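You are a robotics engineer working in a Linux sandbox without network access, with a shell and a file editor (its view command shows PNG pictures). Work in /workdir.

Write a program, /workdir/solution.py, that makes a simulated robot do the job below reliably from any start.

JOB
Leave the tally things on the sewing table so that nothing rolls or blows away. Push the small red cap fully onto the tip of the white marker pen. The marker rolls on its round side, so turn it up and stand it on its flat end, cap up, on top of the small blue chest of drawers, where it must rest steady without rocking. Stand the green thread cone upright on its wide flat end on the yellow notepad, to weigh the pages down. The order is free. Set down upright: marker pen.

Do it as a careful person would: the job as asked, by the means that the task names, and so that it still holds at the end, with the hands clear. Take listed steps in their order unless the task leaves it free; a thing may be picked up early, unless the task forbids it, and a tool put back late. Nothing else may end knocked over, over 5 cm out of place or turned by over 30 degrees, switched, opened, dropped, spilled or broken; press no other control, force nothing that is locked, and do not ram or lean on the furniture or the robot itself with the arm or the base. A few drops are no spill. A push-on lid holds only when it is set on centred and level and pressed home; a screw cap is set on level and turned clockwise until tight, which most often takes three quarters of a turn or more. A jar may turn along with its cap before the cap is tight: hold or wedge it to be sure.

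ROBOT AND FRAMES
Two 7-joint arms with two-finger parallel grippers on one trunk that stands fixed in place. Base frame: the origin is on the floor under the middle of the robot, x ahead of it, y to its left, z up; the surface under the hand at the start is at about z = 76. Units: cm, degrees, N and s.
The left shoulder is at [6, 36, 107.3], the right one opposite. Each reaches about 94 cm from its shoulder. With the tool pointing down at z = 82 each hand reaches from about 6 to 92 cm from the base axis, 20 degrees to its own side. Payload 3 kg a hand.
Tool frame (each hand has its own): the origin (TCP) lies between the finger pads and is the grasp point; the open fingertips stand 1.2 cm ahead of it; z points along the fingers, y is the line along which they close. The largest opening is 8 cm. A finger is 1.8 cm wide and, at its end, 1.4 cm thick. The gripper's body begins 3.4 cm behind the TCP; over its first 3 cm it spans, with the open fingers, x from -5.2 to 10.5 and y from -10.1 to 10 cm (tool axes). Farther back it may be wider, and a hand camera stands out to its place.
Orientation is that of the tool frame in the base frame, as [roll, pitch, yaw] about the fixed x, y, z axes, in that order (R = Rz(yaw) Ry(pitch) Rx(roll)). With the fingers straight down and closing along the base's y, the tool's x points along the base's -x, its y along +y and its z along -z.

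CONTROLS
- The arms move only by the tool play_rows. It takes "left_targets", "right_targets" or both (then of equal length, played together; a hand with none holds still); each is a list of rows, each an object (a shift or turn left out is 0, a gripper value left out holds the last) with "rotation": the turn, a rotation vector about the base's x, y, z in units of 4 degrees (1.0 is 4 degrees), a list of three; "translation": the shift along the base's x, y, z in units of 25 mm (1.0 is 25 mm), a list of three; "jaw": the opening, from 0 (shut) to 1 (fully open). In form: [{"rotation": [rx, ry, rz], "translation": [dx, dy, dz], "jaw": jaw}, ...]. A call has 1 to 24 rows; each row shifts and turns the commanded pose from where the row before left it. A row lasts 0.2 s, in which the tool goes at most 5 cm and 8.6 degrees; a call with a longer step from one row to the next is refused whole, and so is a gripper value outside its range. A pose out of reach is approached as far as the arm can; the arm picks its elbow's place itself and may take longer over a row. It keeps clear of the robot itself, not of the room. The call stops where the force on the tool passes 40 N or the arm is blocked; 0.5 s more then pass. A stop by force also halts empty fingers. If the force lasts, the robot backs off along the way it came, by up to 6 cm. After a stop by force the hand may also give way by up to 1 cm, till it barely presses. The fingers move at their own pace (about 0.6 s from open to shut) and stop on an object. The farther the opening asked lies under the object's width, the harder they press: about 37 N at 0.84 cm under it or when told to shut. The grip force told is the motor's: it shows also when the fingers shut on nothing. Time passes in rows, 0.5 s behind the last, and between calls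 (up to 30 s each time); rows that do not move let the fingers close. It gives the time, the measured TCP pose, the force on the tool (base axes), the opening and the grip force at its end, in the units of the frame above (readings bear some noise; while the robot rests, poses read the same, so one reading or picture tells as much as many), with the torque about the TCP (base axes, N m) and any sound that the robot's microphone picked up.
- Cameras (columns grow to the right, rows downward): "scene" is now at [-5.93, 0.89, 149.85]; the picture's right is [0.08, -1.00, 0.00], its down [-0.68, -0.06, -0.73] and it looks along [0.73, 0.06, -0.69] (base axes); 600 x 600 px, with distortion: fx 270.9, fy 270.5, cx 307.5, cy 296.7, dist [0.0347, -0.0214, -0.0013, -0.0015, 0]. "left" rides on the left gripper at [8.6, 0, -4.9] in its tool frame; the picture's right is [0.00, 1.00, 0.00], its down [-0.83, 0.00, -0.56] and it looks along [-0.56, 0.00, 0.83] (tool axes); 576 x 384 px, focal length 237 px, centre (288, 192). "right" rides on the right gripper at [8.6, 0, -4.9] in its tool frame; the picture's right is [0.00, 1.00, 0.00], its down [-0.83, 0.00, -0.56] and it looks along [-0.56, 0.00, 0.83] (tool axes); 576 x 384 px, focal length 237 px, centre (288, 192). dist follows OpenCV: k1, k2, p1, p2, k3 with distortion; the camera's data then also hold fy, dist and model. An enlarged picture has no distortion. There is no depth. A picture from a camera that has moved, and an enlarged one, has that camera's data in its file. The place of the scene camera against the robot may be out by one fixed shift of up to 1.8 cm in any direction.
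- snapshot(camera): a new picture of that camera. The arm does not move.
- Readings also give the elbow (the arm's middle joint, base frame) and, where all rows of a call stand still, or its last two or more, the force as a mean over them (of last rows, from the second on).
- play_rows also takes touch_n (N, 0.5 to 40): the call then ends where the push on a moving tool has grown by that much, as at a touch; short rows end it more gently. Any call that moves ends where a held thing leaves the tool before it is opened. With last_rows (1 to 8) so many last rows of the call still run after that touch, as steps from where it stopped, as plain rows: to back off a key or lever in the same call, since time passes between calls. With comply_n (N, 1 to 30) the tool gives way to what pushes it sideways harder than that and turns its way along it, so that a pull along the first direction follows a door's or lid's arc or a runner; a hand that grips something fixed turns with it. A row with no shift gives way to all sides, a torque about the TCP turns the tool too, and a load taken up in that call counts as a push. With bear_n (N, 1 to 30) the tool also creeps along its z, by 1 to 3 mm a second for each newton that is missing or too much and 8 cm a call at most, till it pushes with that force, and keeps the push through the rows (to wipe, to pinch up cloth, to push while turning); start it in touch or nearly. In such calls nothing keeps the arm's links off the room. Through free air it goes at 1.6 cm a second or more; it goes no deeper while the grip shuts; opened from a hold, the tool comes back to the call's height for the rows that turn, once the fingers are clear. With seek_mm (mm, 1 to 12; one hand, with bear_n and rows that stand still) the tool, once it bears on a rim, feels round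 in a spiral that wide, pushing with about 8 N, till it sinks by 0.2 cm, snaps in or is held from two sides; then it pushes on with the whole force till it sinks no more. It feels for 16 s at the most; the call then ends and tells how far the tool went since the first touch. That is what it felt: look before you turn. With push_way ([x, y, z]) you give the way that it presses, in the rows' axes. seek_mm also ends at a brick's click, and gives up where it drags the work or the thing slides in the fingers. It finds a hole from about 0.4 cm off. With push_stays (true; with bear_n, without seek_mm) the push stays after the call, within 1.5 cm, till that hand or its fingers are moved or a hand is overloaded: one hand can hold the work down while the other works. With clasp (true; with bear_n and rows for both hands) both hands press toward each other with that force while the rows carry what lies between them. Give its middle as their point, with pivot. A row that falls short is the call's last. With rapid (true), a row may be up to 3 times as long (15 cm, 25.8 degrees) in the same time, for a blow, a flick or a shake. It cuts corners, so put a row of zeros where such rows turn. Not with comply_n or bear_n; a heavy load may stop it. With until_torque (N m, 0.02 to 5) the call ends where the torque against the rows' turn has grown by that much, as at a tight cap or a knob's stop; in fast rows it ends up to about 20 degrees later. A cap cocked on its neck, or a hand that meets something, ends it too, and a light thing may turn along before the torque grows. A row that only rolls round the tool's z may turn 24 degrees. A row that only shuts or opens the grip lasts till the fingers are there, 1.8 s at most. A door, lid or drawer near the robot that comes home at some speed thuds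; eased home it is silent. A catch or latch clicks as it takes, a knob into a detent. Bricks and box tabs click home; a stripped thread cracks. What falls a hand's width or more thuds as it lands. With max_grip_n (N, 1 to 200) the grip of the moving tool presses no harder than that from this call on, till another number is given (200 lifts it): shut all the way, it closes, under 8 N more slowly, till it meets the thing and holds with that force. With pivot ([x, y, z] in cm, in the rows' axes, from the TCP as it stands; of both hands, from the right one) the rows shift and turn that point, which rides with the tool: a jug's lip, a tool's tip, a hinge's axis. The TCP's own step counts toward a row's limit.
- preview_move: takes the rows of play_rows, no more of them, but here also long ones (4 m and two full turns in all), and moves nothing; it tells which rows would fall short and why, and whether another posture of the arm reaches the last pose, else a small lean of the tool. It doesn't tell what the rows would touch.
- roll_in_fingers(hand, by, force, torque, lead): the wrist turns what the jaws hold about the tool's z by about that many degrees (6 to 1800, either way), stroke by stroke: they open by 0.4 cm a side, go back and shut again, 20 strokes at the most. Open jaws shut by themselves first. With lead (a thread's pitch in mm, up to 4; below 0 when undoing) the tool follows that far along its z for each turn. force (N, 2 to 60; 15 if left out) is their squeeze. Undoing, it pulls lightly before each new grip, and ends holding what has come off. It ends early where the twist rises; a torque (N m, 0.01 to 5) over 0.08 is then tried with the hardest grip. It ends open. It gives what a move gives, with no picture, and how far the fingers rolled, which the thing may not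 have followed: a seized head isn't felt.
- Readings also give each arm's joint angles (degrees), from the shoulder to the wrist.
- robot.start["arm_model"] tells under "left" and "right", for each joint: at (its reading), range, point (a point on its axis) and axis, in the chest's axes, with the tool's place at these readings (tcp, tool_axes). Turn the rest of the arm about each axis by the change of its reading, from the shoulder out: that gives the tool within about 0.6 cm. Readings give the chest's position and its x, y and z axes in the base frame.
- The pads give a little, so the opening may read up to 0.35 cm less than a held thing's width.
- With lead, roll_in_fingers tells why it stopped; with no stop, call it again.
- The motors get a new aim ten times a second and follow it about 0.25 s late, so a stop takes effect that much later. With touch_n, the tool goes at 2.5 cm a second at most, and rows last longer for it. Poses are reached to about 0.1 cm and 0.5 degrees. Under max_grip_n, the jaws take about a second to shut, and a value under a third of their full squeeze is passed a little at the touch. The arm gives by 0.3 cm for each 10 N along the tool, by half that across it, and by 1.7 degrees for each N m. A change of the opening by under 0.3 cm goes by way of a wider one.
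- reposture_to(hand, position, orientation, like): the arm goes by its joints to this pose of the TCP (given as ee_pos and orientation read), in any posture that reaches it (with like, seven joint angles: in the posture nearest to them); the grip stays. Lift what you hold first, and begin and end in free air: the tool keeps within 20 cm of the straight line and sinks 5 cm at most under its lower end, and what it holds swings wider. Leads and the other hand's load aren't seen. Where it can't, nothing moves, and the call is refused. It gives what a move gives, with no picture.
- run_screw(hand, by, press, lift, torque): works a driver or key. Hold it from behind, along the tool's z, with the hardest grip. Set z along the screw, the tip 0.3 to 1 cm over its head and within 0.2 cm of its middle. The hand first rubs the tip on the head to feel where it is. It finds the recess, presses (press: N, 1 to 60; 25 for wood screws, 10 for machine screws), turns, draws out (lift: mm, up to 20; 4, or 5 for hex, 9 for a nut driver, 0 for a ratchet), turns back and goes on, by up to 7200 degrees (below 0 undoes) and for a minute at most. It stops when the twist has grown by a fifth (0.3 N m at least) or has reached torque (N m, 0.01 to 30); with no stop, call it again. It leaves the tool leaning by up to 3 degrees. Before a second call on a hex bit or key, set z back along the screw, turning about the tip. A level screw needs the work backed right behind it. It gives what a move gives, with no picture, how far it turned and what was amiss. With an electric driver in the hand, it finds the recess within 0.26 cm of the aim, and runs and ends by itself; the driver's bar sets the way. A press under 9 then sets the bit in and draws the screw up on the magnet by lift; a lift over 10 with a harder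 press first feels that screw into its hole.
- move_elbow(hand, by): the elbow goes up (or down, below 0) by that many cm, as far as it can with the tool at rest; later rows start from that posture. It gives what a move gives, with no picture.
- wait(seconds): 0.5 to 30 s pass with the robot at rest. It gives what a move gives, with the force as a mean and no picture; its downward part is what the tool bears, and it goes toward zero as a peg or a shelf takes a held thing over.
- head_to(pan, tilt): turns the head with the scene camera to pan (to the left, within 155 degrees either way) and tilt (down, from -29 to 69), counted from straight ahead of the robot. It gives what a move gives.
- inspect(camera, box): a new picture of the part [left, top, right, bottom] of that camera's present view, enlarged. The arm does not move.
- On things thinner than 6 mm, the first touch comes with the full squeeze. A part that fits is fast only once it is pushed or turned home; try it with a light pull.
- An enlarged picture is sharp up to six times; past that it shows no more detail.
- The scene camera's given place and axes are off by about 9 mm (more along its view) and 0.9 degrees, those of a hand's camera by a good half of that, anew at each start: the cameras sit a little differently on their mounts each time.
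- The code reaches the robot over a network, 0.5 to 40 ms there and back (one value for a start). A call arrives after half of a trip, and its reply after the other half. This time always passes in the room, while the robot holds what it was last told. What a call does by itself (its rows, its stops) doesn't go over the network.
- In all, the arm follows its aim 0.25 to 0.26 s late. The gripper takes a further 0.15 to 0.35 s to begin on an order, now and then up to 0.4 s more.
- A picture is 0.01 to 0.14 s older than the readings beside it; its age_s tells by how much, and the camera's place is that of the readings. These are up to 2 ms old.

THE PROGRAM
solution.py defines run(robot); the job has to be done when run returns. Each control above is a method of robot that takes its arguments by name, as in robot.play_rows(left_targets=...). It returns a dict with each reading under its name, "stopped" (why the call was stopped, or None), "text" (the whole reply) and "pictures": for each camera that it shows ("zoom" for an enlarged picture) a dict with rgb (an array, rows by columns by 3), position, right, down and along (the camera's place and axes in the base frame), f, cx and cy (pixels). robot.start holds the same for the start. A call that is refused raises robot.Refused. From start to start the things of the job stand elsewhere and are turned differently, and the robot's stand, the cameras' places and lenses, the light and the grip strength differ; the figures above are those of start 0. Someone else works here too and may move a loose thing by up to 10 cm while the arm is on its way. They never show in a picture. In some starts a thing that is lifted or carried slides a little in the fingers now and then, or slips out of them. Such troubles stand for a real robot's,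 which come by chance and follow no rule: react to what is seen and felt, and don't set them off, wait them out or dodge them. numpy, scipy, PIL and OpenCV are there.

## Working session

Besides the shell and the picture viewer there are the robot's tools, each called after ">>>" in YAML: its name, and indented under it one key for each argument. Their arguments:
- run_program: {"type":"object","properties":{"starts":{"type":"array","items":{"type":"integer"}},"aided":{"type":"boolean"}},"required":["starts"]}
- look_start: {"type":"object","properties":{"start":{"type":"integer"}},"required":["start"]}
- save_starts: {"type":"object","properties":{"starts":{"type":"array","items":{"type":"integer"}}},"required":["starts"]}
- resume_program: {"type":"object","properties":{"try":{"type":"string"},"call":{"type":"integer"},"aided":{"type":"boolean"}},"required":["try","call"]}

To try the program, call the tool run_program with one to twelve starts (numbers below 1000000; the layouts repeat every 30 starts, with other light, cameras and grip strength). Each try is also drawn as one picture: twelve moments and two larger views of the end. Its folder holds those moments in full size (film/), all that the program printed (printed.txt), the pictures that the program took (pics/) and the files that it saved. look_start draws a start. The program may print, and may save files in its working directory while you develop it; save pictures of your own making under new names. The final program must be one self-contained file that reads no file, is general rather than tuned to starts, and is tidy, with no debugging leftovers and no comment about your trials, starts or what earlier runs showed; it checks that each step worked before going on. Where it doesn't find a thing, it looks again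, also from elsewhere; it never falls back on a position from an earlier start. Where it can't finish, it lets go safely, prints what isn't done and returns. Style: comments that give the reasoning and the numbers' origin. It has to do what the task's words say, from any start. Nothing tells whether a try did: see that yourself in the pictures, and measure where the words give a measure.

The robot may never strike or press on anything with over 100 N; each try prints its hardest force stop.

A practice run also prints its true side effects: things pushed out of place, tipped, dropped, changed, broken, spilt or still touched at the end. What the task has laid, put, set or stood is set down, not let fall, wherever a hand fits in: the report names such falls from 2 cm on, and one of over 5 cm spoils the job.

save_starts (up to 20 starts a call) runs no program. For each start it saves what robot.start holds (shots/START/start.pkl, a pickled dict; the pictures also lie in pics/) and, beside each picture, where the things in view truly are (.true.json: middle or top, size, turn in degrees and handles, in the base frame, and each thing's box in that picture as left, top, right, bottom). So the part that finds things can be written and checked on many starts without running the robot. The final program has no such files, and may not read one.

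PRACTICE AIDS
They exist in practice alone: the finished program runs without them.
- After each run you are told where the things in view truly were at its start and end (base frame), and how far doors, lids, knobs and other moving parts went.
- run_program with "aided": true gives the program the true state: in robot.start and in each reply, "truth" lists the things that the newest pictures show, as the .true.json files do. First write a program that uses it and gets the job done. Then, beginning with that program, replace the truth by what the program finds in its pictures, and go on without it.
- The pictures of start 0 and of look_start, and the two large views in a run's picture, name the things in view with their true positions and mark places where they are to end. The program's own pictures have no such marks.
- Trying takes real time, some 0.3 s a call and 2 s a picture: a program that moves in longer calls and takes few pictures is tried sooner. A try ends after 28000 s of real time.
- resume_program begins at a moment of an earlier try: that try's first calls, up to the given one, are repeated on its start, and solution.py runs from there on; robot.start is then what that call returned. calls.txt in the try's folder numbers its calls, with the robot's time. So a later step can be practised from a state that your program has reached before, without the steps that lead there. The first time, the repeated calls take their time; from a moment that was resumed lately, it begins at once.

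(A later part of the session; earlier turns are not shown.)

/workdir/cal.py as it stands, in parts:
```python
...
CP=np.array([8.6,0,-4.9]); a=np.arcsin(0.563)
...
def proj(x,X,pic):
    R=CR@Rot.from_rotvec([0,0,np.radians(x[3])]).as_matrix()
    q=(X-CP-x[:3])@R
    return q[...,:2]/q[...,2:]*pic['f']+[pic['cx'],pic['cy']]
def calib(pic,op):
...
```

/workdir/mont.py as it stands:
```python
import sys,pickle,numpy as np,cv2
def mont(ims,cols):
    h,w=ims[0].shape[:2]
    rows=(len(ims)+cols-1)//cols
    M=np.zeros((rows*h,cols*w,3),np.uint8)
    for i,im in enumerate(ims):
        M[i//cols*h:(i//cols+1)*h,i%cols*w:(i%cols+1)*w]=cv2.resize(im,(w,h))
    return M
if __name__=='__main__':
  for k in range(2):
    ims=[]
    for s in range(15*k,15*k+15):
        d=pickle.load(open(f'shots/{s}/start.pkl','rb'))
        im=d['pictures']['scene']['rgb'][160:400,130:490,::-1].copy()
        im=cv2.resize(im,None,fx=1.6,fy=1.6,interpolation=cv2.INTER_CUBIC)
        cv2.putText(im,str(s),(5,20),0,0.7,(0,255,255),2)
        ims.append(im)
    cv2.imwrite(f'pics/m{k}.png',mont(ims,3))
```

View /workdir/pics/show.png

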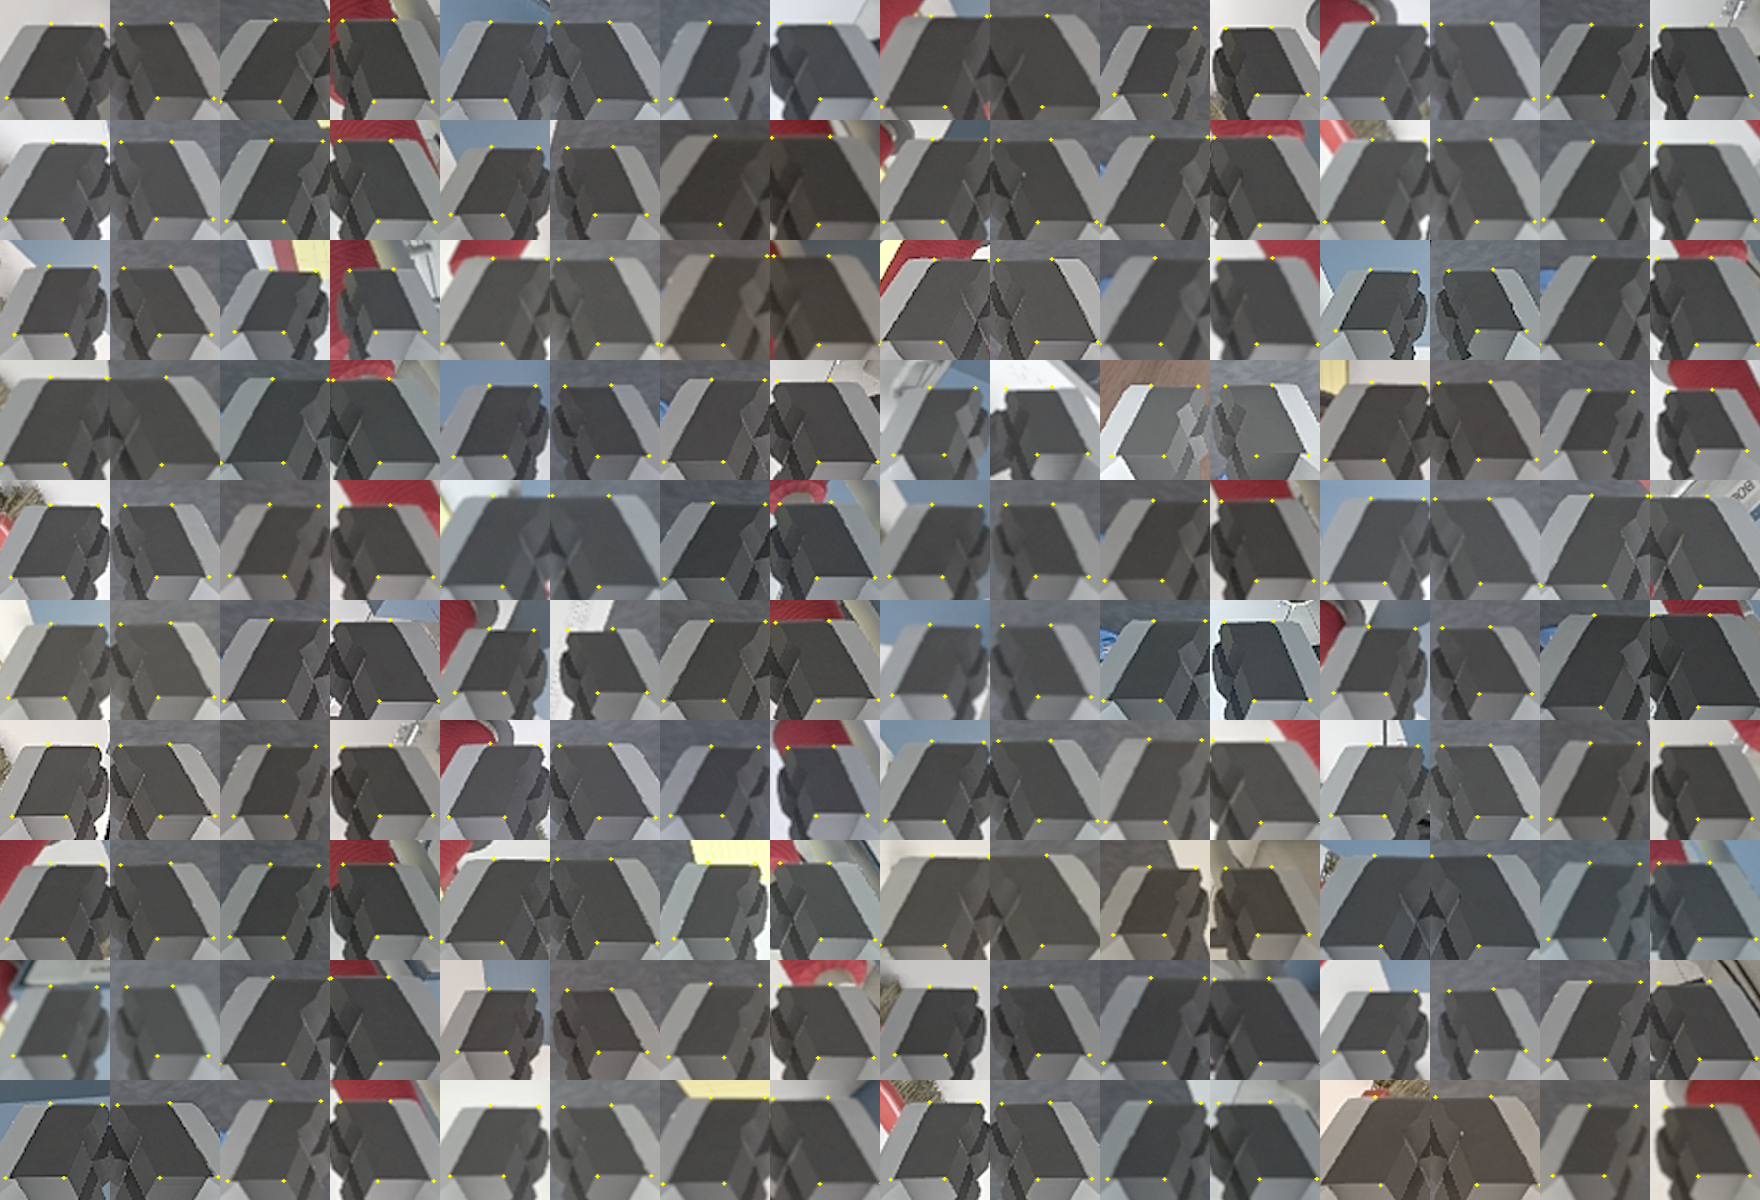

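```bash
cd /workdir; cat > chs.py <<'EOF'
from cal import *
import json
import matplotlib
EOF
python3 -c "import matplotlib" 2>&1; cat > chs.py <<'EOF'
from cal import *
import json
def wb(rgb):
    im=rgb.astype(np.float32); px=im[::4,::4].reshape(-1,3)
    px=px[(px.max(1)<245)&(px.min(1)>70)&(px.min(1)>0.7*px.max(1))]
    g=np.median(px[:,1:2]/px,0); return im*g,g
ims=[]
for s in range(30):
    d=pickle.load(open(f'shots/{s}/start.pkl','rb')); pic=d['pictures']['left']
    x,_=calib(pic,d['left_opening'])
    Rt=Rot.from_euler('xyz',d['left_orientation'],degrees=True).as_matrix(); P=np.array(d['left_ee_pos'])
    ch=[t for t in json.load(open(f'shots/{s}/pics/000_left.true.json'))['things'] if 'chest' in t['name']]
    if not ch: continue
    ch=ch[0]; Rc=Rot.from_euler('z',ch['yaw'],degrees=True).as_matrix()
    im,g=wb(pic['rgb']); b=cv2.GaussianBlur(im,(0,0),1.5)
    out=(255*(im[...,::-1]/255).clip(0,1)**.7).astype(np.uint8).copy()
    C=np.array([[a,b_,c] for a in(-8,8) for b_ in(-9,9) for c in(-6.1,6.1)])@Rc.T+ch['centre']
    U=proj(x,(C-P)@Rt,pic)
    for u in U: cv2.circle(out,(int(u[0]),int(u[1])),2,(0,255,255),-1)
    txt=''
    cam=P+Rt@CP
    for n,v in [('top',(0,0,6.1)),('fr',(8,0,0)),('bk',(-8,0,0)),('l',(0,9,0)),('r',(0,-9,0))]:
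        q=Rc@v+ch['centre']
        if (cam-q)@(Rc@v)>0:
            u=proj(x,(q-P)@Rt,pic).astype(int)
            if 0<=u[0]<576 and 0<=u[1]<384: txt+=f' {n} {b[u[1],u[0]].round().astype(int)}'
    print(s,txt,'floor',np.median(b[5:25,400:570].reshape(-1,3),0).round().astype(int))
    c=U.mean(0).astype(int).clip([130,110],[576-130,384-110]); ims.append(cv2.resize(out[c[1]-110:c[1]+110,c[0]-130:c[0]+130],None,fx=1.2,fy=1.2))
cv2.imwrite('pics/show.png',mont(ims,6))
EOF
python3 chs.py
```

```text
Traceback (most recent call last):
  File "<string>", line 1, in <module>
    import matplotlib
ModuleNotFoundError: No module named 'matplotlib'
0  top [159 169 183] r [35 46 56] floor [41 42 44]
1  top [ 76  98 122] fr [65 69 74] l [108 112 116] floor [41 42 46]
2  top [105 120 139] fr [126 127 126] r [103 112 122] floor [41 41 44]
3  top [ 60  81 103] l [44 57 70] floor [43 44 47]
4  top [ 61  84 106] r [46 58 71] floor [43 43 47]
5  top [ 89 106 126] bk [39 49 60] l [108 113 120] floor [42 43 45]
6  top [102 115 131] bk [33 44 54] l [ 96 103 111] floor [33 33 35]
7  top [143 159 177] bk [48 58 69] r [ 95 102 110] floor [46 47 50]
8  top [124 138 154] bk [61 71 83] r [40 50 59] floor [36 37 39]
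9  top [125 138 155] bk [46 58 71] floor [48 49 52]
10  top [143 158 178] bk [49 63 76] l [113 124 137] floor [49 50 53]
11  top [117 134 153] fr [40 45 48] r [130 137 145] floor [42 44 47]
12  top [141 153 169] bk [40 51 61] floor [46 47 50]
13  top [ 76  94 115] fr [46 49 52] r [102 110 119] floor [41 42 46]
14  top [ 72  97 122] fr [113 114 112] r [56 74 91] floor [ 54  64 125]
15  top [65 80 96] fr [122 123 120] r [37 47 57] floor [33 34 36]
16  top [101 115 133] fr [57 61 62] floor [46 46 49]
17  top [135 150 168] bk [39 52 64] floor [42 44 47]
18  top [51 69 87] bk [ 99 107 117] r [36 47 58] floor [42 43 46]
19  top [45 45 46] r [45 57 70] floor [49 50 53]
20  top [128 148 170] fr [166 168 168] l [44 56 67] floor [54 54 57]
21  top [133 146 161] fr [92 94 95] l [40 51 61] floor [41 42 45]
22  top [ 75  99 124] fr [47 50 51] r [115 126 139] floor [45 47 50]
23  top [139 149 164] bk [53 65 77] r [45 54 64] floor [35 35 38]
24  top [123 137 154] fr [47 51 52] l [113 117 121] floor [51 52 55]
25  top [158 171 190] fr [163 163 161] floor [46 46 50]
26  top [40 41 42] fr [97 98 98] l [35 45 54] floor [37 37 40]
27  top [108 128 152] bk [127 138 151] r [49 63 75] floor [60 61 65]
28  top [108 121 136] bk [107 113 120] r [37 50 61] floor [40 41 43]
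29  top [ 99 116 135] r [42 55 67] floor [44 44 47]
```

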